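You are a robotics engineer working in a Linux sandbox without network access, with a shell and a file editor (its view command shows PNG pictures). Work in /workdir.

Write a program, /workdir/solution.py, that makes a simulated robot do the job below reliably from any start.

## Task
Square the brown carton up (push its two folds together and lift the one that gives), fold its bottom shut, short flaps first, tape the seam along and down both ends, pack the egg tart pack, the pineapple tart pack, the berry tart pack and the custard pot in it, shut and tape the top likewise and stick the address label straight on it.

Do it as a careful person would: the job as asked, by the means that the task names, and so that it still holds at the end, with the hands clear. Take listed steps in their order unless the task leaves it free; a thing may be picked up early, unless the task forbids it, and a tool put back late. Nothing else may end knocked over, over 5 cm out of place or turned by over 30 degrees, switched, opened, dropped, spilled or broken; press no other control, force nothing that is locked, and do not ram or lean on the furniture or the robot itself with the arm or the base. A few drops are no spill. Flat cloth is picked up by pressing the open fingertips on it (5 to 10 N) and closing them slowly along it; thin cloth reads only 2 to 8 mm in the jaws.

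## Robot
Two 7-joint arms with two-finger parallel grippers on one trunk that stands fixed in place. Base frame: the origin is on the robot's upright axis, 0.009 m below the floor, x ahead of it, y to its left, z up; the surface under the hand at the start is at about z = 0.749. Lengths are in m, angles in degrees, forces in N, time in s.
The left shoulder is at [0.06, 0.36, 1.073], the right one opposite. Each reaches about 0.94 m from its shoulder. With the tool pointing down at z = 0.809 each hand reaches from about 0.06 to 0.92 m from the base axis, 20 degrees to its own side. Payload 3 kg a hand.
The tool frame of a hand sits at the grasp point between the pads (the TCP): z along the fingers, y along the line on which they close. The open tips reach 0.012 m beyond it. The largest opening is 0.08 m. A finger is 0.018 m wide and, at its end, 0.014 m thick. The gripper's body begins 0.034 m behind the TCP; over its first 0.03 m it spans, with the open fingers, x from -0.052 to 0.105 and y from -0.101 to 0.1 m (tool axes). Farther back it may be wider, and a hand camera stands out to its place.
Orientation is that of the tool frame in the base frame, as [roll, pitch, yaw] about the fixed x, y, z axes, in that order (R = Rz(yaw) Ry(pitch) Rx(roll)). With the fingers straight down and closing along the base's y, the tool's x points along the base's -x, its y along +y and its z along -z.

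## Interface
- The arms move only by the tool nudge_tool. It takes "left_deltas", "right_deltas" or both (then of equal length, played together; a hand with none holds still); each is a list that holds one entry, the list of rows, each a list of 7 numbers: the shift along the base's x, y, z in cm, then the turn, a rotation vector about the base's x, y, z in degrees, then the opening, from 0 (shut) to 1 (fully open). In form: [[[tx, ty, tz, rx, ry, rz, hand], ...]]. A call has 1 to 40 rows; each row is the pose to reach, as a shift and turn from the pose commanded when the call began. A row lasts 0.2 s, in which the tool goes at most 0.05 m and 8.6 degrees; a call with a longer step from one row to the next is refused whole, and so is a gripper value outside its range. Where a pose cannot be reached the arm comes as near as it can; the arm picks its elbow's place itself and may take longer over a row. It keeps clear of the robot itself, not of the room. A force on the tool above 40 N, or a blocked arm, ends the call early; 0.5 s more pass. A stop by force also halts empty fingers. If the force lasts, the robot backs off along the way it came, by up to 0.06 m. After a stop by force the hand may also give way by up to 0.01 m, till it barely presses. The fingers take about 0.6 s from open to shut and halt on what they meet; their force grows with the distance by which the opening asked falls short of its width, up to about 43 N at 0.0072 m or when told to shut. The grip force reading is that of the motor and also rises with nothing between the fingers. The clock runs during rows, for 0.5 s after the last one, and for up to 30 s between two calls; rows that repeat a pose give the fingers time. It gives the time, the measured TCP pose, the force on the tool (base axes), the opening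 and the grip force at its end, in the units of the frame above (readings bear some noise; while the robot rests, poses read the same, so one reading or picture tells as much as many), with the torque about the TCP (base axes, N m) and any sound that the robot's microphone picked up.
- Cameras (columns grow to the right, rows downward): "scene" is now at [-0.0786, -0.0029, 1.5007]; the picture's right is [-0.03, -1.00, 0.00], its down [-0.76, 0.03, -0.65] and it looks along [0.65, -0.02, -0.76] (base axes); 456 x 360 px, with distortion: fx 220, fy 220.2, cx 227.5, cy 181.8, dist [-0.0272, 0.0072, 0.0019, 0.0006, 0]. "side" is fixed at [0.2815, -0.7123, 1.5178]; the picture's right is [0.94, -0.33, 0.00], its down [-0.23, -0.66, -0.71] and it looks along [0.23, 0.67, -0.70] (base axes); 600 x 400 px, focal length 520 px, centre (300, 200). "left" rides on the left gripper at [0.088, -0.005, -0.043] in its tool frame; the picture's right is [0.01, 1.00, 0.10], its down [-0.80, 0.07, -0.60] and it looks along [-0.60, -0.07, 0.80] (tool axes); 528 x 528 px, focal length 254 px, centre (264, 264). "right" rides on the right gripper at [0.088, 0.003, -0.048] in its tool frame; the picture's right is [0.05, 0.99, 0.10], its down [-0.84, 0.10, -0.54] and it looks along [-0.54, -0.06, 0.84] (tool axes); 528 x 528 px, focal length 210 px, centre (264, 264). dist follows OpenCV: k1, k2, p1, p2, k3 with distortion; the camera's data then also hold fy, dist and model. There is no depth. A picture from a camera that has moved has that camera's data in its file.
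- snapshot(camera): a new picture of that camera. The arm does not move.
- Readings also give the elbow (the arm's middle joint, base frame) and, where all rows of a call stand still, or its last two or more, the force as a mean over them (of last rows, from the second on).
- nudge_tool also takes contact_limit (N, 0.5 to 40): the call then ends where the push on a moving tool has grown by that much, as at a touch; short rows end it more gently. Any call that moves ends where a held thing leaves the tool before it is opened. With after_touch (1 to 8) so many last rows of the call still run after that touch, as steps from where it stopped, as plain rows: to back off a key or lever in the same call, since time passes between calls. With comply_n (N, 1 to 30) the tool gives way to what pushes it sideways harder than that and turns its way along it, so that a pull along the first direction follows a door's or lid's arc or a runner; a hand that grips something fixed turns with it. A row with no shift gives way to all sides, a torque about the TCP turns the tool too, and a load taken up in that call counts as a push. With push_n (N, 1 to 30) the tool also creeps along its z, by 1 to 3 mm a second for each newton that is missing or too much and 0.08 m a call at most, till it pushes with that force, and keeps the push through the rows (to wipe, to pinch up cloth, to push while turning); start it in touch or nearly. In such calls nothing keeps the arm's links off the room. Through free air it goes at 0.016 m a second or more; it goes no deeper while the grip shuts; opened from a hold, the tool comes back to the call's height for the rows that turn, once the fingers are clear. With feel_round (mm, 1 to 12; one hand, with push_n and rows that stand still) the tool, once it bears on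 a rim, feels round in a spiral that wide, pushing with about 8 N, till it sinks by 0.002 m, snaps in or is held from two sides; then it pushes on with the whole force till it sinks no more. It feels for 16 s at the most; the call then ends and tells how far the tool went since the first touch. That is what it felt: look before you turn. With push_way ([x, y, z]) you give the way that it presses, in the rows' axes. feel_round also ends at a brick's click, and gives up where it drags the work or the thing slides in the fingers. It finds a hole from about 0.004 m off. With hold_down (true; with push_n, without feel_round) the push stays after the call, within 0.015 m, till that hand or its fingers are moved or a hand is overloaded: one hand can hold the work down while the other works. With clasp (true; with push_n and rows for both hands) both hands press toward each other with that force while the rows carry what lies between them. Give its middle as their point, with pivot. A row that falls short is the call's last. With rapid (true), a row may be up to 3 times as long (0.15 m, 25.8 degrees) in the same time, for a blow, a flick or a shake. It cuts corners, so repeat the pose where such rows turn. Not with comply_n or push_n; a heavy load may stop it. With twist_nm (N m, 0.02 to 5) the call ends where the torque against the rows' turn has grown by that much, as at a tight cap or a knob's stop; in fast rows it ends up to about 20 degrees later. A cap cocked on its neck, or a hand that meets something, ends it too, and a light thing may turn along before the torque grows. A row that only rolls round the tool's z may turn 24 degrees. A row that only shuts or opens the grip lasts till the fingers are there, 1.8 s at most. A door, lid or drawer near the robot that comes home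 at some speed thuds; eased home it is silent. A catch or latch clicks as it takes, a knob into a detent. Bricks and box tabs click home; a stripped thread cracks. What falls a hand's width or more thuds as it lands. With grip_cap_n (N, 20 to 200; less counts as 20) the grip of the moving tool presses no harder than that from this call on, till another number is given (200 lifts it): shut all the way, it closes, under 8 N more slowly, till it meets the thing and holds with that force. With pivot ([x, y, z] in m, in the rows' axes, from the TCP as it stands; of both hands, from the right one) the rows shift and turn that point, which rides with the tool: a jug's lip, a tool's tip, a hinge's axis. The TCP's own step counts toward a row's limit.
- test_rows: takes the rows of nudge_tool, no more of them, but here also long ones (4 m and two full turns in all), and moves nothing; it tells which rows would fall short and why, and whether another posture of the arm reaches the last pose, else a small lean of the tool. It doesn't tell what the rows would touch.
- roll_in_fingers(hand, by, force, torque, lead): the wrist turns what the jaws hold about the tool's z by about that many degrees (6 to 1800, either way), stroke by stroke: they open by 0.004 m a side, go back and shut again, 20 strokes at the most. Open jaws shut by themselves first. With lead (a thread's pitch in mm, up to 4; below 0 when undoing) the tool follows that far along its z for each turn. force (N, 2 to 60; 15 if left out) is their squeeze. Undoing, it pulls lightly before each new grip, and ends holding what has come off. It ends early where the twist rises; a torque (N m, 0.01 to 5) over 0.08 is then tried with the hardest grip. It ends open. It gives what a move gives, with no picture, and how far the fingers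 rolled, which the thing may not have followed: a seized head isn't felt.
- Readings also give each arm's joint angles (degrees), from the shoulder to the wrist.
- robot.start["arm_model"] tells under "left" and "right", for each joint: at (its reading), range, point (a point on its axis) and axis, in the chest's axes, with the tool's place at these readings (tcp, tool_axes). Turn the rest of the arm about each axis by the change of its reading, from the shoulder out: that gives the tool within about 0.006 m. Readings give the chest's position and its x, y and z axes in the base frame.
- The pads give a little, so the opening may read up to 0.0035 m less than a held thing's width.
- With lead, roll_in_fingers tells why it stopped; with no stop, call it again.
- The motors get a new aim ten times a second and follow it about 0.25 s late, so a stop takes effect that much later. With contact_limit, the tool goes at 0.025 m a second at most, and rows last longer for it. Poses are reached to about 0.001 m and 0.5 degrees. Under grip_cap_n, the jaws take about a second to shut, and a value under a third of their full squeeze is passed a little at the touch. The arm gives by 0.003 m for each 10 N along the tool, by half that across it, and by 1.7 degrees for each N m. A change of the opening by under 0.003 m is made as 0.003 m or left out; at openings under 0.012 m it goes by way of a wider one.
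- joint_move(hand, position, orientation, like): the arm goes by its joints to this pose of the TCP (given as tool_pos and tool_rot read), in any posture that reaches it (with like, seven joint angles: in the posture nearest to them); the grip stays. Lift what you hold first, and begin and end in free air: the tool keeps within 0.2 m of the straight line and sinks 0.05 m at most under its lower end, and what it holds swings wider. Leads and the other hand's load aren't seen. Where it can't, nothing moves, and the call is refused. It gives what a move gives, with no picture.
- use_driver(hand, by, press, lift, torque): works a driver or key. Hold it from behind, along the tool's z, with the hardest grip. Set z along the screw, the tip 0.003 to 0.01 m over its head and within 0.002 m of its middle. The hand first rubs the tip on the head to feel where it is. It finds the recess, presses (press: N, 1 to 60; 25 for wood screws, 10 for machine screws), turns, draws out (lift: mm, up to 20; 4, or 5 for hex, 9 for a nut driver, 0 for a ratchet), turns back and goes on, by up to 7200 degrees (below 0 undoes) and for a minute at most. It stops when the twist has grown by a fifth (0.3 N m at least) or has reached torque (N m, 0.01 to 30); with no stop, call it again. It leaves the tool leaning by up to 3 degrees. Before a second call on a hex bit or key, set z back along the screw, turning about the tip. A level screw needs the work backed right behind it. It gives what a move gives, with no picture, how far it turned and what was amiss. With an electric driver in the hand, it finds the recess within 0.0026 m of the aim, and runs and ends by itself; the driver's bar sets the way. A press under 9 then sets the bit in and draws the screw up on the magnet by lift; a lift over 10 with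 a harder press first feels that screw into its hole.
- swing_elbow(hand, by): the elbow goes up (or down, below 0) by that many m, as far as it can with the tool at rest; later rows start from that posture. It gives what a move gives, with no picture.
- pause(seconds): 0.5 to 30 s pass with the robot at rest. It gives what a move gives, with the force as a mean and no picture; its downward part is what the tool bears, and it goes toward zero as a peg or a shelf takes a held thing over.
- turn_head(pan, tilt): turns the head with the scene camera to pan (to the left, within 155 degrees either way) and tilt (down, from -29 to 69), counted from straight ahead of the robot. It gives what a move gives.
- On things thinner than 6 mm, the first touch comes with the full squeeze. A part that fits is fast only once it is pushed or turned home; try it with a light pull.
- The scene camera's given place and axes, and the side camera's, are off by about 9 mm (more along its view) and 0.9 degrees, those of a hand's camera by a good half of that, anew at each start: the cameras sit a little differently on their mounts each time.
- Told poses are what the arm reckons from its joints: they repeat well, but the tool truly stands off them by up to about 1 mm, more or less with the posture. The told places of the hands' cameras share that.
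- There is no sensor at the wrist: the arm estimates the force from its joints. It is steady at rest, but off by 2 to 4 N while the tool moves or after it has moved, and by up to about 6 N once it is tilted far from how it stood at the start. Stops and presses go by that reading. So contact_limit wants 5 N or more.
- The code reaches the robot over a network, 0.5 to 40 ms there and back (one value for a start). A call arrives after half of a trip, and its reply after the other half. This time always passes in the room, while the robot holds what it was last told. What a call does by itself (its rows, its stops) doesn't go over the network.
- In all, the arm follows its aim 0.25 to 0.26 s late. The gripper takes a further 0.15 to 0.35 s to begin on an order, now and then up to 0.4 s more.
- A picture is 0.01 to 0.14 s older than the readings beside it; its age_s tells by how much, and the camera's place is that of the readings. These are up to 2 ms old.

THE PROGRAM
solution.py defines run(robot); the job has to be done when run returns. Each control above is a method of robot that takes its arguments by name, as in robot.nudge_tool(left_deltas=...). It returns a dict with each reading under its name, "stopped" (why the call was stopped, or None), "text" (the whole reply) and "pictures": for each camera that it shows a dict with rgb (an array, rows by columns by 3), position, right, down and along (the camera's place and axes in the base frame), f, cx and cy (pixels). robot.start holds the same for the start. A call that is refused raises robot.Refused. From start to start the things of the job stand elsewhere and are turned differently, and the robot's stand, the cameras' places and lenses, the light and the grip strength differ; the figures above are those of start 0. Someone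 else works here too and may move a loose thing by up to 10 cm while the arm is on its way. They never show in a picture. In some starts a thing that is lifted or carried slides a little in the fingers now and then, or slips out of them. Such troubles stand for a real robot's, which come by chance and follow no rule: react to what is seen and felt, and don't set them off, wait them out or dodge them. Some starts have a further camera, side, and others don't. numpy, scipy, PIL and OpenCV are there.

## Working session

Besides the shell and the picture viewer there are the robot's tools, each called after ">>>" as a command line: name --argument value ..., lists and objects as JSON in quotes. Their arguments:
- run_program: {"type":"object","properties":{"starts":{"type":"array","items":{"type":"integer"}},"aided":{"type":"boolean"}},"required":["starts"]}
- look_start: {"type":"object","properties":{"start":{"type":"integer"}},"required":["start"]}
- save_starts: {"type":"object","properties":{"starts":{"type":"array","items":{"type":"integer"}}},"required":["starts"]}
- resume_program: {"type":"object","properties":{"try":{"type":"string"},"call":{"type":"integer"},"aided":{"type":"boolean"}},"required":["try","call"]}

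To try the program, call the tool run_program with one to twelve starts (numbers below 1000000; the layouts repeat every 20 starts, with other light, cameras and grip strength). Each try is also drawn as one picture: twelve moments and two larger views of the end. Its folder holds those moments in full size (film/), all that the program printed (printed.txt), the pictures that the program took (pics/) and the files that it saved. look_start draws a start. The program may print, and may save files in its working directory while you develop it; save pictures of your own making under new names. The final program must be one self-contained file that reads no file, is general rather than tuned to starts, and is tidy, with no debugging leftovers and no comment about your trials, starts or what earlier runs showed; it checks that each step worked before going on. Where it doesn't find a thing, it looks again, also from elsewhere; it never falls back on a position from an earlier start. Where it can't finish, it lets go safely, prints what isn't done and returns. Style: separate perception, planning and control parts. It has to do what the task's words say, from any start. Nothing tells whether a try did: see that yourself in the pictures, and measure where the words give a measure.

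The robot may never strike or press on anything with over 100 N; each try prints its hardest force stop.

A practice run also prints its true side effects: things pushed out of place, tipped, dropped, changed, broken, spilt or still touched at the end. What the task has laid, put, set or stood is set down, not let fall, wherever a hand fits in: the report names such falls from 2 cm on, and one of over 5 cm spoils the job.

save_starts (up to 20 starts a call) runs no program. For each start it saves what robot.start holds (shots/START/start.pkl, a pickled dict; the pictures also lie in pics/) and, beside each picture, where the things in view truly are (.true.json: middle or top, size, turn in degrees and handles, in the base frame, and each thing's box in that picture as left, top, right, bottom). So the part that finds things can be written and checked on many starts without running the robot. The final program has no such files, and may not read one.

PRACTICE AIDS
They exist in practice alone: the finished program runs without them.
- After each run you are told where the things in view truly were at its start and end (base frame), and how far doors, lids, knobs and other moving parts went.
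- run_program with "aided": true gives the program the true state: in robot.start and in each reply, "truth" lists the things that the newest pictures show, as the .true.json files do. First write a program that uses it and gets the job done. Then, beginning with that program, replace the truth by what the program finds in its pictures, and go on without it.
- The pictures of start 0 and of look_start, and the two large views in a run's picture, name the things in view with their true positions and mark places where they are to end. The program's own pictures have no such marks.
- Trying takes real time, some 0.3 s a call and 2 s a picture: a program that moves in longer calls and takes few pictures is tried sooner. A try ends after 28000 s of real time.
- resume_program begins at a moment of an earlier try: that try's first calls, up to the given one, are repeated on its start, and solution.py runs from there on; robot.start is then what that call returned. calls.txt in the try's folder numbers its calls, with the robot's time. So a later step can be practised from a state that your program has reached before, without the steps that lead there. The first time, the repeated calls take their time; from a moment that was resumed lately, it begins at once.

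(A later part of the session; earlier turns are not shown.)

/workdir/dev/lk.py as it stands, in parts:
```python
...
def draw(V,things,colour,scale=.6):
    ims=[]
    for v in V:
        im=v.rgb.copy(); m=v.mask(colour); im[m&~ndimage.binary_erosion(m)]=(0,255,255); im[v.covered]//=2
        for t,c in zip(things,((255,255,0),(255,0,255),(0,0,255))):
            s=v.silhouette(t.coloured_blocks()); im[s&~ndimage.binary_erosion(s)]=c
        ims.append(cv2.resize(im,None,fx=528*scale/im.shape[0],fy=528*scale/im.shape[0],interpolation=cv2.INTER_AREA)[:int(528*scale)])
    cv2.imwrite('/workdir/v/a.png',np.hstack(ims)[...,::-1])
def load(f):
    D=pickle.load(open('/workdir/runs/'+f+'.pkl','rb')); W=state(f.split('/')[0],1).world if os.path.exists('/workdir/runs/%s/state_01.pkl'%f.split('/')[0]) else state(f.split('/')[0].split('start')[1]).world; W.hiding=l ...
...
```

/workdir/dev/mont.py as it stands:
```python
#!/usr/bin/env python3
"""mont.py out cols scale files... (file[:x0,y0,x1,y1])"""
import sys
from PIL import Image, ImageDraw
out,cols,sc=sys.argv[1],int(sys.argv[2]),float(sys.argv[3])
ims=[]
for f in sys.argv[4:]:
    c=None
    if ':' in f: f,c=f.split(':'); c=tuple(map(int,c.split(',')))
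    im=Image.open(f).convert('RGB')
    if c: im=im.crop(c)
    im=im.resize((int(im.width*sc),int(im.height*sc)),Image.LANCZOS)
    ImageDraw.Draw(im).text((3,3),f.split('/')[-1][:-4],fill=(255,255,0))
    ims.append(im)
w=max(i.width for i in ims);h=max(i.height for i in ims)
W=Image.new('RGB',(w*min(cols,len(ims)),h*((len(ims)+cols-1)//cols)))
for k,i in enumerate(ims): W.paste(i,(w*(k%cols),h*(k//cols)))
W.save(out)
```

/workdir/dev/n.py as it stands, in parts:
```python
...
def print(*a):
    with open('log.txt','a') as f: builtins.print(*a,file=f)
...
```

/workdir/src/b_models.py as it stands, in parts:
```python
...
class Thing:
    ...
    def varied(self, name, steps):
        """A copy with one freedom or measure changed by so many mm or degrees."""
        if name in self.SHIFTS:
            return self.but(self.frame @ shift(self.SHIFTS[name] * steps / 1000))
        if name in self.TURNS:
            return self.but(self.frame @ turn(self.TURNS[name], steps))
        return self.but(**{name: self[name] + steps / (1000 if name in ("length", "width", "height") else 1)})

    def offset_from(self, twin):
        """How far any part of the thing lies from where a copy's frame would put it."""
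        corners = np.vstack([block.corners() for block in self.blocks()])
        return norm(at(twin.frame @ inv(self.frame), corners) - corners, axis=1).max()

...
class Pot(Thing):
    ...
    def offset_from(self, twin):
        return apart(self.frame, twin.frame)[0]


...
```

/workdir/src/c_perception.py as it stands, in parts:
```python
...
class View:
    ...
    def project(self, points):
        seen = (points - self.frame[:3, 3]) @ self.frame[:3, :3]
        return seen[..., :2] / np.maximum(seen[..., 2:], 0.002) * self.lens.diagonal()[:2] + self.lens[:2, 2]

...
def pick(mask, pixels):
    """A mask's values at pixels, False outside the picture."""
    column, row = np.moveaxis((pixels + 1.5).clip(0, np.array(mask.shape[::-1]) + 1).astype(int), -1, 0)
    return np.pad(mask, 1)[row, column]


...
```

>>> run_program --starts '[25,34,36,37,38,39]' --aided true

```text
start 25: the program ran to its end; ended at 1229 s after 777 calls; force stops 0; side effects: none; picture: runs/079_start25/film.png
truly, at the start (base frame, m): brown carton middle [0.459, 0.139, 0.751], turned -86.0 degrees; egg tart pack middle [0.433, 0.339, 0.767], turned 92.0 degrees; brown carton inside top [0.414, 0.136, 0.832], turned -86.0 degrees; pineapple tart pack middle [0.327, 0.371, 0.767], turned 104.0 degrees; berry tart pack middle [0.519, 0.355, 0.767], turned -72.0 degrees; custard pot middle [0.637, 0.301, 0.777], turned 56.0 degrees; address label middle [0.76, -0.189, 0.824], turned -86.0 degrees; folded white t-shirt middle [0.452, 0.61, 0.798], turned -86.0 degrees; folded white t-shirt middle [0.462, 0.619, 0.778], turned -84.0 degrees; folded white t-shirt middle [0.459, 0.609, 0.758], turned -87.0 degrees; brown carton back wall middle [0.471, -0.02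, 0.76], turned to 178.0 degrees (shut 90.0, open 0.0); brown carton right wall middle [0.474, -0.06, 0.753], turned to 2.0 degrees (shut 90.0, open 0.0); brown carton back top flap middle [0.562, -0.013, 0.76], turned to 0.0 degrees (shut 90.0, open 0.0); brown carton back bottom flap middle [0.38, -0.027, 0.76], turned to 0.0 degrees (shut 90.0, open 0.0); brown carton right bottom flap middle [0.387, -0.067, 0.753], turned to -0.0 degrees (shut 90.0, open 0.0); red tape gun middle [0.505, -0.241, 0.778], turned 34.0 degrees
truly, at the end (base frame, m): brown carton middle [0.591, 0.064, 0.801], turned -23.0 degrees; egg tart pack middle [0.479, 0.019, 0.774], turned -108.0 degrees; brown carton inside top [0.56, -0.012, 0.757], turned -23.0 degrees; pineapple tart pack middle [0.638, -0.046, 0.774], turned 62.0 degrees; berry tart pack middle [0.563, -0.007, 0.771], turned 67.0 degrees; custard pot middle [0.56, -0.013, 0.816], turned 36.0 degrees; address label middle [0.544, -0.051, 0.854], turned -112.0 degrees; folded white t-shirt middle [0.452, 0.61, 0.798], turned -86.0 degrees; folded white t-shirt middle [0.462, 0.619, 0.778], turned -84.0 degrees
truly, parts that move: brown carton back wall turns from 90 (shut) to 0 (open) degrees: 178 at the start, 45 to 178 on the way, 90.4 at the end; brown carton right wall turns from 90 (shut) to 0 (open) degrees: 2 at the start, 2 to 135 on the way, 89.6 at the end; brown carton back top flap turns from 90 (shut) to 0 (open) degrees: 0 at the start, -87.5 to 90.3 on the way, 90.2 at the end; brown carton back bottom flap turns from 90 (shut) to 0 (open) degrees: 0 at the start, 0 to 90.3 on the way, 90 at the end; brown carton right bottom flap turns from 90 (shut) to 0 (open) degrees: -0 at the start, -0 to 145.4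 on the way, 89.7 at the end; brown carton left wall turns from 90 (shut) to 0 (open) degrees: 2 at the start, 2 to 135 on the way, 89.6 at the end; brown carton left top flap turns from 90 (shut) to 0 (open) degrees: 0 at the start, 0 to 118 on the way, 89.9 at the end; brown carton left bottom flap turns from 90 (shut) to 0 (open) degrees: 0 at the start, 0 to 145.1 on the way, 89.7 at the end
Trouble: a move was cut short (stopped in row 4 (right hand): the held thing left the tool; the commanded pose is now the measured one).

start 34: the program ran to its end; ended at 837 s after 530 calls; force stops 0; side effects: the hand isn't clear of berry tarts; picture: runs/079_start34/film.png
truly, at the start (base frame, m): brown carton middle [0.663, 0.035, 0.749], turned -125.0 degrees; egg tart pack middle [0.573, 0.277, 0.765], turned 68.0 degrees; brown carton inside top [0.626, 0.061, 0.831], turned -125.0 degrees; pineapple tart pack middle [0.696, 0.249, 0.765], turned -139.0 degrees; berry tart pack middle [0.452, 0.233, 0.765], turned 99.0 degrees; custard pot middle [0.778, 0.228, 0.775], turned 102.0 degrees; address label middle [0.863, -0.335, 0.823], turned -102.0 degrees; brown carton back top flap middle [0.645, -0.148, 0.759], turned to 0.0 degrees (shut 90.0, open 0.0); brown carton back wall middle [0.57, -0.096, 0.759], turned to 178.0 degrees (shut 90.0, open 0.0); brown carton left bottom flap middle [0.614, 0.118, 0.756], turned to 0.0 degrees (shut 90.0, open 0.0); brown carton front bottom flap middle [0.588, 0.088, 0.749], turned to 0.0 degrees (shut 90.0, open 0.0); folded white t-shirt middle [0.614, 0.519, 0.797], turned -91.0 degrees; brown carton back bottom flap middle [0.496, -0.043, 0.759], turned to 0.0 degrees (shut 90.0, open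 0.0); brown carton right bottom flap middle [0.476, -0.078, 0.752], turned to -0.0 degrees (shut 90.0, open 0.0); red tape gun middle [0.624, -0.322, 0.777], turned -9.0 degrees; folded white t-shirt middle [0.625, 0.527, 0.776], turned -90.0 degrees
truly, at the end (base frame, m): brown carton middle [0.602, -0.058, 0.8], turned -64.0 degrees; egg tart pack middle [0.493, -0.021, 0.772], turned -147.0 degrees; pineapple tart pack middle [0.569, -0.168, 0.772], turned -156.0 degrees; berry tart pack middle [0.452, 0.233, 0.765], turned 99.0 degrees; custard pot middle [0.81, 0.3, 0.775], turned 102.0 degrees; address label middle [0.863, -0.335, 0.823], turned -102.0 degrees; brown carton left wall middle [0.476, 0.015, 0.8], turned to 88.8 degrees (shut 90.0, open 0.0); brown carton left top flap middle [0.476, 0.015, 0.887], turned to -0.0 degrees (shut 90.0, open 0.0); brown carton left bottom flap middle [0.494, -0.022, 0.753], turned to 89.9 degrees (shut 90.0, open 0.0); folded white t-shirt middle [0.621, 0.518, 0.757], turned -92.0 degrees; red tape gun middle [0.71, 0.08, 0.777], turned -45.0 degrees; folded white t-shirt middle [0.614, 0.519, 0.797], turned -91.0 degrees; brown carton front bottom flap middle [0.565, -0.076, 0.749], turned to 90.2 degrees (shut 90.0, open 0.0); folded white t-shirt middle [0.625, 0.527, 0.776], turned -90.0 degrees; brown carton front top flap middle [0.63, -0.045, 0.877], turned to -49.8 degrees (shut 90.0, open 0.0); brown carton back bottom flap middle [0.492, -0.114, 0.749], turned to 90.2 degrees (shut 90.0, open 0.0)
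truly, parts that move: brown carton back top flap turns from 90 (shut) to 0 (open) degrees: 0 at the start, -88.5 to 0.7 on the way, -51 at the end; brown carton back wall turns from 90 (shut) to 0 (open) degrees: 178 at the start, 45 to 178 on the way, 91.2 at the end; brown carton left bottom flap turns from 90 (shut) to 0 (open) degrees: 0 at the start, 0 to 145.1 on the way, 89.9 at the end; brown carton front bottom flap turns from 90 (shut) to 0 (open) degrees: 0 at the start, 0 to 90.3 on the way, 90.2 at the end; brown carton back bottom flap turns from 90 (shut) to 0 (open) degrees: 0 at the start, 0 to 90.3 on the way, 90.2 at the end; brown carton right bottom flap turns from 90 (shut) to 0 (open) degrees: -0 at the start, -0 to 147.2 on the way, 89.9 at the end; brown carton left wall turns from 90 (shut) to 0 (open) degrees: 2 at the start, 2 to 135 on the way, 88.8 at the end; brown carton left top flap turns from 90 (shut) to 0 (open) degrees: 0 at the start, 0 to 0 on the way, -0 at the end
Trouble: the berry tart pack is not between the fingers.
Trouble: the berry tart pack is not between the fingers.
Trouble: the berry tart pack is not between the fingers.
gave up at 12 pack item 3 of 4

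start 36: the program ran to its end; ended at 278 s after 167 calls; force stops 0; side effects: tape gun is still touched; picture: runs/079_start36/film.png
truly, at the start (base frame, m): brown carton middle [0.473, -0.025, 0.738], turned -85.0 degrees; egg tart pack middle [0.32, 0.179, 0.755], turned 76.0 degrees; brown carton inside top [0.428, -0.029, 0.82], turned -85.0 degrees; pineapple tart pack middle [0.437, 0.176, 0.755], turned -5.0 degrees; berry tart pack middle [0.695, -0.012, 0.755], turned 99.0 degrees; custard pot middle [0.549, 0.128, 0.763], turned 94.0 degrees; address label middle [0.735, -0.339, 0.812], turned -105.0 degrees; brown carton back wall middle [0.487, -0.184, 0.748], turned to 178.0 degrees (shut 90.0, open 0.0); brown carton back bottom flap middle [0.396, -0.192, 0.748], turned to 0.0 degrees (shut 90.0, open 0.0); red tape gun middle [0.487, -0.379, 0.766], turned 18.0 degrees; brown carton back top flap middle [0.578, -0.176, 0.748], turned to 0.0 degrees (shut 90.0, open 0.0); brown carton left wall middle [0.469, 0.015, 0.745], turned to 2.0 degrees (shut 90.0, open 0.0); brown carton left top flap middle [0.556, 0.023, 0.745], turned to 0.0 degrees (shut 90.0, open 0.0); folded white t-shirt middle [0.472, 0.45, 0.786], turned -88.0 degrees; brown carton front bottom flap middle [0.382, -0.033, 0.738], turned to 0.0 degrees (shut 90.0, open 0.0); brown carton left bottom flap middle [0.382, 0.008, 0.745], turned to 0.0 degrees (shut 90.0, open 0.0)
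truly, at the end (base frame, m): brown carton middle [0.473, -0.025, 0.738], turned -85.0 degrees; egg tart pack middle [0.32, 0.179, 0.755], turned 76.0 degrees; brown carton inside top [0.428, -0.029, 0.82], turned -85.0 degrees; pineapple tart pack middle [0.61, 0.22, 0.755], turned -65.0 degrees; berry tart pack middle [0.73, 0.121, 0.755], turned 39.0 degrees; custard pot middle [0.651, -0.459, 0.763], turned 95.0 degrees; address label middle [0.735, -0.339, 0.812], turned -105.0 degrees; red tape gun middle [0.392, -0.423, 0.85], turned -1.0 degrees; brown carton back bottom flap middle [0.396, -0.192, 0.748], turned to 0.0 degrees (shut 90.0, open 0.0); brown carton back wall middle [0.487, -0.184, 0.748], turned to 178.0 degrees (shut 90.0, open 0.0); brown carton back top flap middle [0.578, -0.176, 0.748], turned to 0.0 degrees (shut 90.0, open 0.0); brown carton front bottom flap middle [0.382, -0.033, 0.738], turned to 0.0 degrees (shut 90.0, open 0.0); label feeder middle [0.761, -0.346, 0.774], turned -105.0 degrees; folded white t-shirt middle [0.472, 0.45, 0.786], turned -88.0 degrees
truly, parts that move: brown carton back wall turns from 90 (shut) to 0 (open) degrees: 178 at the start, 178 to 178 on the way, 178 at the end; brown carton back bottom flap turns from 90 (shut) to 0 (open) degrees: 0 at the start, 0 to 0 on the way, 0 at the end; brown carton back top flap turns from 90 (shut) to 0 (open) degrees: 0 at the start, 0 to 0 on the way, 0 at the end; brown carton left wall turns from 90 (shut) to 0 (open) degrees: 2 at the start, 2 to 2 on the way, 2 at the end; brown carton left top flap turns from 90 (shut) to 0 (open) degrees: 0 at the start, 0 to 0 on the way, 0 at the end; brown carton front bottom flap turns from 90 (shut) to 0 (open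) degrees: 0 at the start, 0 to 0 on the way, 0 at the end; brown carton left bottom flap turns from 90 (shut) to 0 (open) degrees: 0 at the start, 0 to 0 on the way, 0 at the end; brown carton front top flap turns from 90 (shut) to 0 (open) degrees: 0 at the start, 0 to 0 on the way, 0 at the end
Trouble: a move was cut short (out of reach).
Trouble: a move was cut short (out of reach).
Trouble: a move was cut short (out of reach).
gave up at 1 square the carton up

start 37: the program ran to its end; ended at 1228 s after 744 calls; force stops 0; side effects: none; picture: runs/079_start37/film.png
truly, at the start (base frame, m): brown carton middle [0.471, 0.002, 0.741], turned -83.0 degrees; egg tart pack middle [0.322, 0.223, 0.755], turned -81.0 degrees; brown carton inside top [0.426, -0.003, 0.822], turned -83.0 degrees; pineapple tart pack middle [0.504, 0.204, 0.755], turned 85.0 degrees; berry tart pack middle [0.423, 0.199, 0.755], turned 80.0 degrees; custard pot middle [0.656, 0.045, 0.769], turned -151.0 degrees; address label middle [0.859, -0.314, 0.814], turned -88.0 degrees; folded white t-shirt middle [0.482, 0.473, 0.788], turned -89.0 degrees; folded white t-shirt middle [0.493, 0.481, 0.768], turned -88.0 degrees; folded white t-shirt middle [0.489, 0.471, 0.748], turned -91.0 degrees; brown carton back top flap middle [0.58, -0.146, 0.75], turned to 0.0 degrees (shut 90.0, open 0.0); brown carton right top flap middle [0.581, -0.187, 0.743], turned to -0.0 degrees (shut 90.0, open 0.0); white t-shirt middle [0.812, 0.467, 0.785], its own corners (two of the hem, then the upper outer ends) [[0.911, 0.426, 0.741], [0.879, 0.443, 0.74], [0.908, 0.508, 0.77], [0.907, 0.494, 0.743]], the middle of its top edge [0.753, 0.487, 0.818], 12% lying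 open; brown carton back wall middle [0.489, -0.157, 0.75], turned to 178.0 degrees (shut 90.0, open 0.0); brown carton right wall middle [0.494, -0.197, 0.743], turned to 2.0 degrees (shut 90.0, open 0.0); red tape gun middle [0.471, -0.373, 0.768], turned 3.0 degrees
truly, at the end (base frame, m): brown carton middle [0.59, 0.021, 0.791], turned -23.0 degrees; egg tart pack middle [0.483, -0.019, 0.763], turned -111.0 degrees; brown carton inside top [0.559, -0.054, 0.747], turned -23.0 degrees; pineapple tart pack middle [0.636, -0.088, 0.763], turned -116.0 degrees; berry tart pack middle [0.56, -0.054, 0.759], turned -113.0 degrees; custard pot middle [0.559, -0.051, 0.806], turned 100.0 degrees; address label middle [0.544, -0.093, 0.844], turned -113.0 degrees; folded white t-shirt middle [0.482, 0.473, 0.788], turned -89.0 degrees
truly, parts that move: brown carton back top flap turns from 90 (shut) to 0 (open) degrees: 0 at the start, -88 to 90.3 on the way, 90.2 at the end; brown carton right top flap turns from 90 (shut) to 0 (open) degrees: -0 at the start, -0 to 118.1 on the way, 89.9 at the end; brown carton back wall turns from 90 (shut) to 0 (open) degrees: 178 at the start, 45 to 178 on the way, 90.5 at the end; brown carton right wall turns from 90 (shut) to 0 (open) degrees: 2 at the start, 2 to 135 on the way, 89.5 at the end; brown carton left top flap turns from 90 (shut) to 0 (open) degrees: 0 at the start, 0 to 120.3 on the way, 89.9 at the end; brown carton left wall turns from 90 (shut) to 0 (open) degrees: 2 at the start, 2 to 135 on the way, 89.5 at the end; brown carton front top flap turns from 90 (shut) to 0 (open) degrees: 0 at the start, -86.5 to 90.3 on the way, 90.2 at the end; brown carton left bottom flap turns from 90 (shut) to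 0 (open) degrees: 0 at the start, 0 to 145.8 on the way, 89.7 at the end

start 38: the program ran to its end; ended at 1210 s after 725 calls; force stops 0; side effects: none; picture: runs/079_start38/film.png
truly, at the start (base frame, m): brown carton middle [0.512, 0.053, 0.748], turned -96.0 degrees; egg tart pack middle [0.534, 0.258, 0.762], turned 99.0 degrees; brown carton inside top [0.468, 0.058, 0.83], turned -96.0 degrees; pineapple tart pack middle [0.444, 0.27, 0.762], turned -87.0 degrees; berry tart pack middle [0.342, 0.177, 0.762], turned 90.0 degrees; custard pot middle [0.607, 0.272, 0.774], turned -94.0 degrees; address label middle [0.73, -0.329, 0.822], turned -59.0 degrees; carton leaflet middle [0.781, 0.008, 0.879], turned -95.0 degrees; brown carton back top flap middle [0.587, -0.115, 0.758], turned to 0.0 degrees (shut 90.0, open 0.0); brown carton left wall middle [0.516, 0.093, 0.755], turned to 2.0 degrees (shut 90.0, open 0.0); brown carton left bottom flap middle [0.429, 0.102, 0.755], turned to 0.0 degrees (shut 90.0, open 0.0); brown carton back wall middle [0.497, -0.106, 0.758], turned to 178.0 degrees (shut 90.0, open 0.0); folded white t-shirt middle [0.506, 0.525, 0.795], turned -93.0 degrees; brown carton left top flap middle [0.603, 0.085, 0.755], turned to 0.0 degrees (shut 90.0, open 0.0); folded white t-shirt middle [0.518, 0.532, 0.775], turned -92.0 degrees; brown carton front bottom flap middle [0.421, 0.062, 0.748], turned to 0.0 degrees (shut 90.0, open 0.0)
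truly, at the end (base frame, m): brown carton middle [0.566, 0.054, 0.799], turned -35.0 degrees; egg tart pack middle [0.45, 0.039, 0.77], turned 57.0 degrees; brown carton inside top [0.519, -0.013, 0.754], turned -35.0 degrees; pineapple tart pack middle [0.597, -0.06, 0.77], turned -126.0 degrees; berry tart pack middle [0.523, -0.011, 0.766], turned 56.0 degrees; custard pot middle [0.52, -0.014, 0.809], turned -132.0 degrees; address label middle [0.496, -0.048, 0.852], turned 55.0 degrees; folded white t-shirt middle [0.506, 0.525, 0.795], turned -93.0 degrees
truly, parts that move: brown carton back top flap turns from 90 (shut) to 0 (open) degrees: 0 at the start, -87.4 to 90.2 on the way, 90.2 at the end; brown carton left wall turns from 90 (shut) to 0 (open) degrees: 2 at the start, 2 to 135 on the way, 89.6 at the end; brown carton left bottom flap turns from 90 (shut) to 0 (open) degrees: 0 at the start, 0 to 145.6 on the way, 89.7 at the end; brown carton back wall turns from 90 (shut) to 0 (open) degrees: 178 at the start, 45 to 178 on the way, 90.4 at the end; brown carton left top flap turns from 90 (shut) to 0 (open) degrees: 0 at the start, 0 to 117.6 on the way, 89.9 at the end; brown carton front bottom flap turns from 90 (shut) to 0 (open) degrees: 0 at the start, 0 to 90.3 on the way, 90 at the end; brown carton front top flap turns from 90 (shut) to 0 (open) degrees: 0 at the start, -86.4 to 90.2 on the way, 90.2 at the end; brown carton back bottom flap turns from 90 (shut) to 0 (open) degrees: 0 at the start, 0 to 90.3 on the way, 90 at the end

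start 39: the program ran to its end; ended at 649 s after 398 calls; force stops 0; side effects: none; picture: runs/079_start39/film.png
truly, at the start (base frame, m): brown carton middle [0.658, -0.056, 0.742], turned -90.0 degrees; egg tart pack middle [0.531, 0.155, 0.756], turned -87.0 degrees; brown carton inside top [0.613, -0.056, 0.823], turned -90.0 degrees; pineapple tart pack middle [0.639, 0.128, 0.756], turned -110.0 degrees; berry tart pack middle [0.743, 0.163, 0.756], turned -91.0 degrees; custard pot middle [0.867, -0.081, 0.767], turned 55.0 degrees; address label middle [0.875, -0.457, 0.815], turned -60.0 degrees; brown carton back bottom flap middle [0.568, -0.216, 0.751], turned to 0.0 degrees (shut 90.0, open 0.0); brown carton right bottom flap middle [0.572, -0.257, 0.745], turned to -0.0 degrees (shut 90.0, open 0.0); brown carton back wall middle [0.659, -0.216, 0.751], turned to 178.0 degrees (shut 90.0, open 0.0); folded white t-shirt middle [0.685, 0.39, 0.789], turned -93.0 degrees; brown carton front bottom flap middle [0.567, -0.057, 0.742], turned to 0.0 degrees (shut 90.0, open 0.0); folded white t-shirt middle [0.696, 0.397, 0.769], turned -92.0 degrees; folded white t-shirt middle [0.692, 0.388, 0.749], turned -95.0 degrees; brown carton left bottom flap middle [0.57, -0.016, 0.748], turned to 0.0 degrees (shut 90.0, open 0.0); brown carton back top flap middle [0.75, -0.215, 0.751], turned to 0.0 degrees (shut 90.0, open 0.0)
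truly, at the end (base frame, m): brown carton middle [0.607, -0.062, 0.792], turned -64.0 degrees; egg tart pack middle [0.507, -0.02, 0.763], turned 28.0 degrees; brown carton inside top [0.534, -0.098, 0.748], turned -64.0 degrees; pineapple tart pack middle [0.61, 0.161, 0.756], turned -111.0 degrees; berry tart pack middle [0.743, 0.163, 0.756], turned -91.0 degrees; custard pot middle [0.867, -0.081, 0.767], turned 55.0 degrees; address label middle [0.875, -0.457, 0.815], turned -60.0 degrees; brown carton left top flap middle [0.481, 0.01, 0.88], turned to -0.0 degrees (shut 90.0, open 0.0); brown carton back top flap middle [0.434, -0.151, 0.869], turned to -50.3 degrees (shut 90.0, open 0.0); brown carton right top flap middle [0.588, -0.209, 0.88], turned to -0.0 degrees (shut 90.0, open 0.0); brown carton front top flap middle [0.635, -0.049, 0.869], turned to -49.9 degrees (shut 90.0, open 0.0); brown carton left wall middle [0.481, 0.01, 0.792], turned to 88.3 degrees (shut 90.0, open 0.0); brown carton back wall middle [0.462, -0.137, 0.792], turned to 91.7 degrees (shut 90.0, open 0.0); brown carton right wall middle [0.587, -0.21, 0.792], turned to 88.3 degrees (shut 90.0, open 0.0); brown carton left bottom flap middle [0.5, -0.026, 0.746], turned to 89.9 degrees (shut 90.0, open 0.0); brown carton right bottom flap middle [0.569, -0.173, 0.746], turned to 89.9 degrees (shut 90.0, open 0.0)
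truly, parts that move: brown carton back bottom flap turns from 90 (shut) to 0 (open) degrees: 0 at the start, 0 to 90.3 on the way, 90.2 at the end; brown carton right bottom flap turns from 90 (shut) to 0 (open) degrees: -0 at the start, -0 to 145.1 on the way, 89.9 at the end; brown carton back wall turns from 90 (shut) to 0 (open) degrees: 178 at the start, 45 to 178 on the way, 91.7 at the end; brown carton front bottom flap turns from 90 (shut) to 0 (open) degrees: 0 at the start, 0 to 90.3 on the way, 90.2 at the end; brown carton left bottom flap turns from 90 (shut) to 0 (open) degrees: 0 at the start, 0 to 145.4 on the way, 89.9 at the end; brown carton back top flap turns from 90 (shut) to 0 (open) degrees: 0 at the start, -87.2 to 0.8 on the way, -50.3 at the end; brown carton left wall turns from 90 (shut) to 0 (open) degrees: 2 at the start, 2 to 135 on the way, 88.3 at the end; brown carton left top flap turns from 90 (shut) to 0 (open) degrees: 0 at the start, 0 to 0 on the way, -0 at the end
Trouble: the egg tart pack is not to be seen in the carton.
Trouble: no hand can get at the egg tart pack.
Trouble: no hand can get at the egg tart pack.
gave up at 10 pack item 1 of 4
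```

```bash
cd /workdir/dev; ./lg 079_start34 12 12 | head -12; echo; ./lg 079_start36 1 1 200 | tail -12; echo; ./lg 079_start39 9 10 | head -32
```

```text
== 12 pack item 3 of 4 @457 t751 (857s)
 still#462 berry tar 0.83 off 1 err -0.6,0.6,0.3 
 .463 feel_way([near]) R[0,0,0] w65.7 ftf-50 
 still#465 berry tar 0.70 off 0 err -0.6,0.6,0.3 
 .466 expect(not touch(*[down],limit=10 R[-1,0,-1] w65.7 ftf-50 
 still#468 berry tar 0.49 off 17 err -0.6,0.6,0.3 ! NO
!! Trouble: the berry tart pack is not between the fingers.
 .470 withdraw(hand) R[0,-1,-1] w65.7 ftf-50 
 .474 world.carton = eyes.locate(world.c L[0,1,0] w79.9 R[0,-1,-2] w79.7 ktf-51 ftf-50 
 see#478 carton lrs 0.88 moved 0 err 1.4,0.0,0.7 
 see#488 berry tar lrs 0.77 moved 0 err -0.7,0.3,0.2 
 still#493 berry tar 0.83 off 0 err -0.7,0.3,0.2 

 .138 feel_way([near]) R[0,0,-2] w22.0g25 !{'right hand out of reach,app': "row 2 (row 2: the arm would meet the robot's body; short by 0.004 m and 0.0 degrees)"}
!! Trouble: a move was cut short (out of reach).
 ~slid tape gun [ 0. -2. -5.] tilt 30 (29)
 see#146 flat cart ls 0.92 moved 0 err -0.1,1.1,-0.0 
 ! refused joint_move it found no way there; nothing moved right [1.9,-33.1,-44.7,151.8,-65.2,46.2,-57.2] [ 42. -31. -92. 169. -135. 11. -101.]
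 ! refused joint_move it found no way there; nothing moved right [23.0,-32.7,-68.9,160.4,-99.7,30.3,-79.5] [ 42. -31. -92. 169. -135. 11. -101.]
 ! refused joint_move it found no way there; nothing moved right [23.0,-32.7,-68.9,160.4,-99.7,30.3,-79.5] [ 33. -32. -80. 165. -117. 21. -90.]
 ! refused joint_move it found no way there; nothing moved right [30.9,-25.1,-77.1,163.5,-119.6,15.6,-83.8] [ 42. -31. -92. 169. -135. 11. -101.]
 reach cost 0.85
 .157 feel_way([near]) R[0,-2,-2] w22.0g25 !{'right hand out of reach,app': "row 2 (row 2: the arm would meet the robot's body; short by 0.004 m and 0.0 degrees)"}
!! Trouble: a move was cut short (out of reach).
!!! gave up 3 attempts have failed

== 9 spread the top flaps @314 t542 (627s)
 still#322 carton 0.73 off 2 err 0.2,0.4,0.3 
 .323 near] + [bend L[-1,-2,5] w59.4 R[2,-2,6] w59.9g1 ktf-87 ftf-86 
 .324 wait(6) L[0,-2,5] w59.4 R[2,-2,7] w59.9 ktf-87 ftf-87 
 .325 leave L[0,0,0] w59.4 R[0,-1,1] w59.7 ktf-50 ftf-50 
 see#332 carton lrs 0.85 moved 2 err -0.1,0.3,0.6 top+y=-49.6 top-y=-51.6 
== 10 pack item 1 of 4 @332 t574 (659s)
 still#338 egg tart 0.96 off 1 err 0.9,-0.1,0.2 
 .339 feel_way([near]) L[0,0,0] w63.5 ftf-50 
 still#341 egg tart 0.95 off 1 err 0.9,-0.1,0.2 
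 .342 expect(not touch(*[down],limit=10 L[-1,0,-1] w63.5 ftf-50 
 still#344 egg tart 0.97 off 1 err 0.9,-0.1,0.2 
 .345 grip({hand: thing[width] - SQUEEZE L[-1,0,0] w50.2g9 ftf-50 
 .346 leave L[-1,0,-2] w50.2g9 ftf-50 
 still#351 carton 0.76 off 4 err -0.1,0.3,0.6 
 .354 near L[0,1,-1] w50.2g9 ktf-50 ftf-50 
 ~slid egg tart [-0. 0. -6.] tilt 19 (16)
 .355 touch(*[down]) L[-2,0,1] w50.2g9 ktf-50 ftf-50 
 .356 grip({hand: opening}) L[-1,0,0] w61.0 ktf-50 ftf-50 
 .357 clear L[1,0,0] w61.0 ktf-50 ftf-50 
 .358 grip({hand: 0}) L[0,0,-1] w0.0 ktf-50 ftf-50 
 .359 behind L[-2,-1,0] w0.0 ftf-50 
 .360 push],0.03,turning=15) L[0,0,0] w0.0 ktf-50 ftf-50 
 .361 grip({hand: opening}) L[0,0,-1] w25.1 ktf-50 ftf-50 
 .362 grip({hand: opening}) L[0,0,-1] w48.1 ktf-50 ftf-50 
 .363 grip({hand: opening}) L[0,0,-1] w68.0 ktf-50 ftf-50 
 .364 grip({hand: opening}) L[0,0,-1] w48.9 ktf-50 ftf-50 
 .365 leave]) L[-1,0,-2] w48.9 ktf-50 ftf-50 
 see#367 egg tart l 0.51 moved 0 err -8.6,-1.5,-1.4 ! FAILED
!! Trouble: the egg tart pack is not to be seen in the carton.
 .373 world.carton = eyes.locate(world.c L[-2,0,0] w79.9 R[2,-2,1] w79.9 ktf-50 ftf-50 
 see#377 carton lrs 0.82 moved 3 err -0.6,1.1,0.5 
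```

```bash
cd /workdir/dev && sed -n '1,/^def calibrate/p' ../src/c_perception.py | head -110; grep -n "^def colour_share" -A10 ../src/c_perception.py; cat lk.py; ./lg 079_start39 10 10 | tail -12
```

```text
# ======================================================================================
# Perception
# ======================================================================================

CAMERAS = ("left", "right", "scene")
COLOURS = {  # hue, saturation, and brightness in proportion to the table's
    "table": ((115, 200), (0.13, 0.6), (0, 9)), "table in any light": ((105, 225), (0.11, 0.6), (0, 9)),
    "brown": ((12, 48), (0.22, 1), (0, 9)),
    "yellow": ((36, 62), (0.48, 1), (0, 9)), "lime": ((62, 108), (0.25, 1), (0, 9)),
    "pink": ((-45, -4), (0.25, 0.62), (0, 9)), "blue": ((203, 240), (0.32, 1), (0, 9)),
    "red to orange": ((-14, 39), (0.48, 1), (0, 9)), "white": ((-80, 280), (0, 0.14), (1.3, 9))}
PLACE, TILT = ("x", "y", "yaw"), ("z", "roll", "pitch")
FAINT_FIT, GOOD_FIT, SURE_FIT = 0.27, 0.55, 0.7
CELL = 0.01
TABLE_GRID = np.stack(np.meshgrid(np.arange(0.15, 1.25, CELL), np.arange(-0.8, 0.7, CELL), [0.0], indexing="ij"), -1)[:, :, 0]


class View:
    """A picture without distortion, its camera's frame, and what the robot itself (blocks and balls) covers of it."""

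    def __init__(self, camera, picture, blocks, balls):
        self.camera, self.rgb, self.masks = camera, picture["rgb"], {}
        self.lens = np.array([[picture["f"], 0, picture["cx"] - 0.5],
                              [0, picture.get("fy", picture["f"]), picture["cy"] - 0.5], [0, 0, 1]])
        if "dist" in picture:
            self.rgb = cv2.undistort(self.rgb, self.lens, np.array(picture["dist"]))
        axes = np.column_stack([picture["right"], picture["down"], picture["along"]])
        self.told = self.frame = pose(picture["position"], Rotation.from_matrix(axes).as_matrix())
        covered = np.uint8(self.silhouette(blocks))
        for *centre, radius in balls:
            way = centre - self.frame[:3, 3]
            depth = way @ self.frame[:3, 2]
            if depth > max(radius, 0.4 * norm(way)):
                size = 1.15 * radius * self.lens[0, 0] * norm(way) / depth ** 2
                cv2.circle(covered, self.project(np.array(centre)).astype(int).tolist(), int(size) + 3, 1, -1)
        self.covered = covered > 0

    def correct(self, mount, white):
        self.frame = self.told @ mount
        self.smooth = cv2.GaussianBlur((self.rgb / white).astype(np.float32), (0, 0), 0.7)
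        self.hsv = cv2.cvtColor(self.smooth, cv2.COLOR_RGB2HSV)
        self.hsv[..., 0] = wrap(self.hsv[..., 0] - 100) + 100
        self.masks = {}

    def mask(self, colour):
        if colour not in self.masks:
            low, high = np.array(COLOURS[colour], float).T
            mask = cv2.inRange(self.hsv, low, high) > 0
            self.masks[colour] = mask if "table" in colour else ndimage.binary_fill_holes(mask & ~self.covered)
        return self.masks[colour]

    def project(self, points):
        seen = (points - self.frame[:3, 3]) @ self.frame[:3, :3]
        return seen[..., :2] / np.maximum(seen[..., 2:], 0.002) * self.lens.diagonal()[:2] + self.lens[:2, 2]

    def silhouette(self, blocks):
        mask = np.zeros(self.rgb.shape[:2], np.uint8)
        for block in blocks:
            hull = cv2.convexHull((self.project(block.corners()).clip(-9000, 9000) * 4).astype(np.int32))
            cv2.fillConvexPoly(mask, hull, 1, shift=2)
        return mask > 0

    def distance(self, block):
        return norm(block.frame[:3, 3] - self.frame[:3, 3])


def pick(mask, pixels):
    """A mask's values at pixels, False outside the picture."""
    column, row = np.moveaxis((pixels + 1.5).clip(0, np.array(mask.shape[::-1]) + 1).astype(int), -1, 0)
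    return np.pad(mask, 1)[row, column]


def white_balance(views):
    """The colour that a camera gives to a grey as bright as the table."""
    pixels = np.vstack([view.rgb[::4, ::4].reshape(-1, 3) for view in views]) + 0.5
    bright, white = pixels[(pixels.sum(1) > np.median(pixels.sum(1))) & (pixels.max(1) < 250)], np.ones(3)
    for limit in (0.4, 0.25, 0.15, 0.1):
        grey = bright[(bright / white).min(1) > (1 - limit) * (bright / white).max(1)]
        white = np.median(grey / grey.mean(1, keepdims=True), axis=0)
    hue, saturation, value = cv2.cvtColor((pixels / white).astype(np.float32)[None], cv2.COLOR_RGB2HSV)[0].T
    return white * np.median(value[(abs(hue - 160) < 35) & (saturation > 0.15) & (value > 30)])


def match_features(views):
    """Pairs of rays that seem to show one spot: the numbers of their views (n, 2) and the rays (n, 2, 3)."""
    rays, looks = [], []
    for view in views:
        finder = cv2.SIFT_create(900, contrastThreshold=0.015, enable_precise_upscale=True)
        spots, look = finder.detectAndCompute(cv2.cvtColor(view.rgb, cv2.COLOR_RGB2GRAY), np.uint8(~view.covered))
        rays.append([unit(inv(view.lens) @ (*spot.pt, 1)) for spot in spots])
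        looks.append(np.sqrt(look / look.sum(1, keepdims=True)))
    matches = [((i, j), (rays[i][best.queryIdx], rays[j][best.trainIdx]))
               for i, j in itertools.combinations(range(len(views)), 2)
               for best, second in cv2.BFMatcher().knnMatch(looks[i], looks[j], k=2) if best.distance < 0.78 * second.distance]
    return map(np.array, zip(*matches))


def calibrate(views):
123:def colour_share(views, colour, points):
124-    """For each point, in which part of the views that could show it it has this colour."""
125-    shown, coloured = 0.0, 0.0
126-    for view in views:
127-        pixels = view.project(points)
128-        shown, coloured = shown + pick(~view.covered, pixels), coloured + pick(view.mask(colour), pixels)
129-    return coloured / np.maximum(shown, (len(views) + 3) / 4)
130-
131-
132-def guess(thing, views, places):
133-    """Up to three copies of a thing, placed and turned so that its colour shows all over it and not beside it."""
"""lk.py pkl [anywhere] : redo a look, draw it to v/a.png"""
from st import *
def draw(V,things,colour,scale=.6):
    ims=[]
    for v in V:
        im=v.rgb.copy(); m=v.mask(colour); im[m&~ndimage.binary_erosion(m)]=(0,255,255); im[v.covered]//=2
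        for t,c in zip(things,((255,255,0),(255,0,255),(0,0,255))):
            s=v.silhouette(t.coloured_blocks()); im[s&~ndimage.binary_erosion(s)]=c
        ims.append(cv2.resize(im,None,fx=528*scale/im.shape[0],fy=528*scale/im.shape[0],interpolation=cv2.INTER_AREA)[:int(528*scale)])
    cv2.imwrite('/workdir/v/a.png',np.hstack(ims)[...,::-1])
def load(f):
    D=pickle.load(open('/workdir/runs/'+f+'.pkl','rb')); W=state(f.split('/')[0],1).world if os.path.exists('/workdir/runs/%s/state_01.pkl'%f.split('/')[0]) else state(f.split('/')[0].split('start')[1]).world; W.hiding=lambda t:D['others']; return D,W,mkviews(D)
if __name__=='__main__':
    from run import err
    for f in sys.argv[1:]:
        D,W,V=load(f); t=D['thing']; tw,s=fit(t,V,D['free'],D['others']); out=[f,'%.2f'%s,err(D['T'],tw)]
        for g in guess(t,V,TABLE_GRID[W.table.distance(TABLE_GRID+.5*Z)<.03]+W.height*Z):
            t2,s2=fit(g,V,D['free'],D['others']); out+=['| guess',err(D['T'],g)[4:],'-> %.2f'%s2,err(D['T'],t2)[4:]]
            if s2>s: tw,s=t2,s2
        print(*out)
    draw(V,[t,tw],t.colour,.75)
 .364 grip({hand: opening}) L[0,0,-1] w48.9 ktf-50 ftf-50 
 .365 leave]) L[-1,0,-2] w48.9 ktf-50 ftf-50 
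 see#367 egg tart l 0.51 moved 0 err -8.6,-1.5,-1.4 ! FAILED
!! Trouble: the egg tart pack is not to be seen in the carton.
 .373 world.carton = eyes.locate(world.c L[-2,0,0] w79.9 R[2,-2,1] w79.9 ktf-50 ftf-50 
 see#377 carton lrs 0.82 moved 3 err -0.6,1.1,0.5 
 see#387 egg tart lrs 0.66 moved 9 err -0.6,-0.4,0.4 
 see#387 egg tart lrs 0.70 0.79 0.74 0.13 moved 12 err 6.3,3.8,0.1 
!! Trouble: no hand can get at the egg tart pack.
 see#394 carton lrs 0.83 moved 0 err -0.4,1.2,0.5 
!! Trouble: no hand can get at the egg tart pack.
!!! gave up 3 attempts have failed
```

```bash
cd /workdir/dev && python3 - <<'E'
from lk import *
D,W,V=load('079_start39/look_0367'); t=D['thing']; tw,s=fit(t,V,PLACE,D['others']); draw(V,[t,tw],t.colour,.75); os.rename('/workdir/v/a.png','/workdir/v/a1.png')
spots = [(x, y, t["height"]) for x in (-0.02, -0.01, 0, 0.01, 0.02) for y in (-0.01, 0, 0.01)]
px=V[0].project(at(t.frame,spots)); print(np.median([pick(V[0].hsv[...,i],px) for i in range(3)],axis=1))
D,W,V=load('079_start34/still_0468'); t=D['thing']
F=[fit(t.varied("x", s), V, PLACE, D['others'], (0.012, 0.008, 0.004)) for s in (-50,50,-25,25,0)]; print([(round(s,2),round(1000*f.offset_from(t))) for f,s in F]); draw(V,[t,max(F,key=lambda f:f[1])[0]],t.colour,.75)
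E
python3 mont.py ../v/a.png 2 1 ../v/a1.png ../v/a.png; grep -h "see#[0-9]* \(egg\|pine\|berry\|cust\)[a-z ]* [lr] " ../runs/07[29]*/log.txt | awk '{print $2,$(NF-4-2*($NF=="FAILED")),$NF}' | tr '\n' ';'
```

```text
[36.7623  0.3673  1.7489]
[(np.float64(0.19), 30), (np.float64(0.16), 49), (np.float64(0.49), 17), (np.float64(0.26), 14), (np.float64(0.35), 2)]
egg 0.96 -1.7,0.8,0.1;egg 0.82 -0.9,1.0,0.1;pineapple 0.94 1.1,0.9,-0.3;berry 0.93 1.2,-0.5,0.4;custard 0.90 -1.1,1.3,0.0;egg 0.93 0.2,-0.9,-0.0;pineapple 0.95 -0.6,-0.4,0.1;berry 0.81 -2.7,-0.7,0.1;custard 0.90 -0.0,-1.0,-0.0;custard 0.93 -1.1,0.7,0.0;egg 0.61 3.0,0.3,0.0;pineapple 0.91 -2.1,-0.4,-0.1;berry 0.94 -2.5,0.2,-0.1;custard 0.92 0.4,0.5,-0.0;egg 0.84 -1.4,-0.8,0.5;egg 0.65 1.7,0.8,-0.5;pineapple 0.94 1.3,0.7,0.3;berry 0.86 1.5,-0.6,0.1;custard 0.92 -0.4,-0.6,-0.0;custard 0.93 -0.6,0.8,0.0;egg 0.94 -0.9,0.7,0.4;pineapple 0.88 -0.7,-0.5,0.2;pineapple 0.97 1.6,-0.4,-0.1;berry 0.90 -0.6,-0.9,-0.6;custard 0.92 -0.5,0.7,-0.0;pineapple 0.96 0.1,-0.3,0.1;berry 0.96 0.3,-0.3,-0.1;custard 0.95 0.7,0.2,-0.0;egg 0.77 0.6,-0.8,-0.4;pineapple 0.95 -0.5,-0.5,-0.0;berry 0.95 -1.6,-0.1,0.3;custard 0.92 -0.0,1.0,-0.0;egg 0.83 -0.5,0.4,0.5;egg 0.75 2.2,-0.9,-0.3;pineapple 0.94 -1.7,0.5,0.3;berry 0.94 1.6,-0.6,-0.1;custard 0.93 -0.8,0.2,0.0;pineapple 0.94 -0.3,0.2,0.4;egg 0.51 FAILED;
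```

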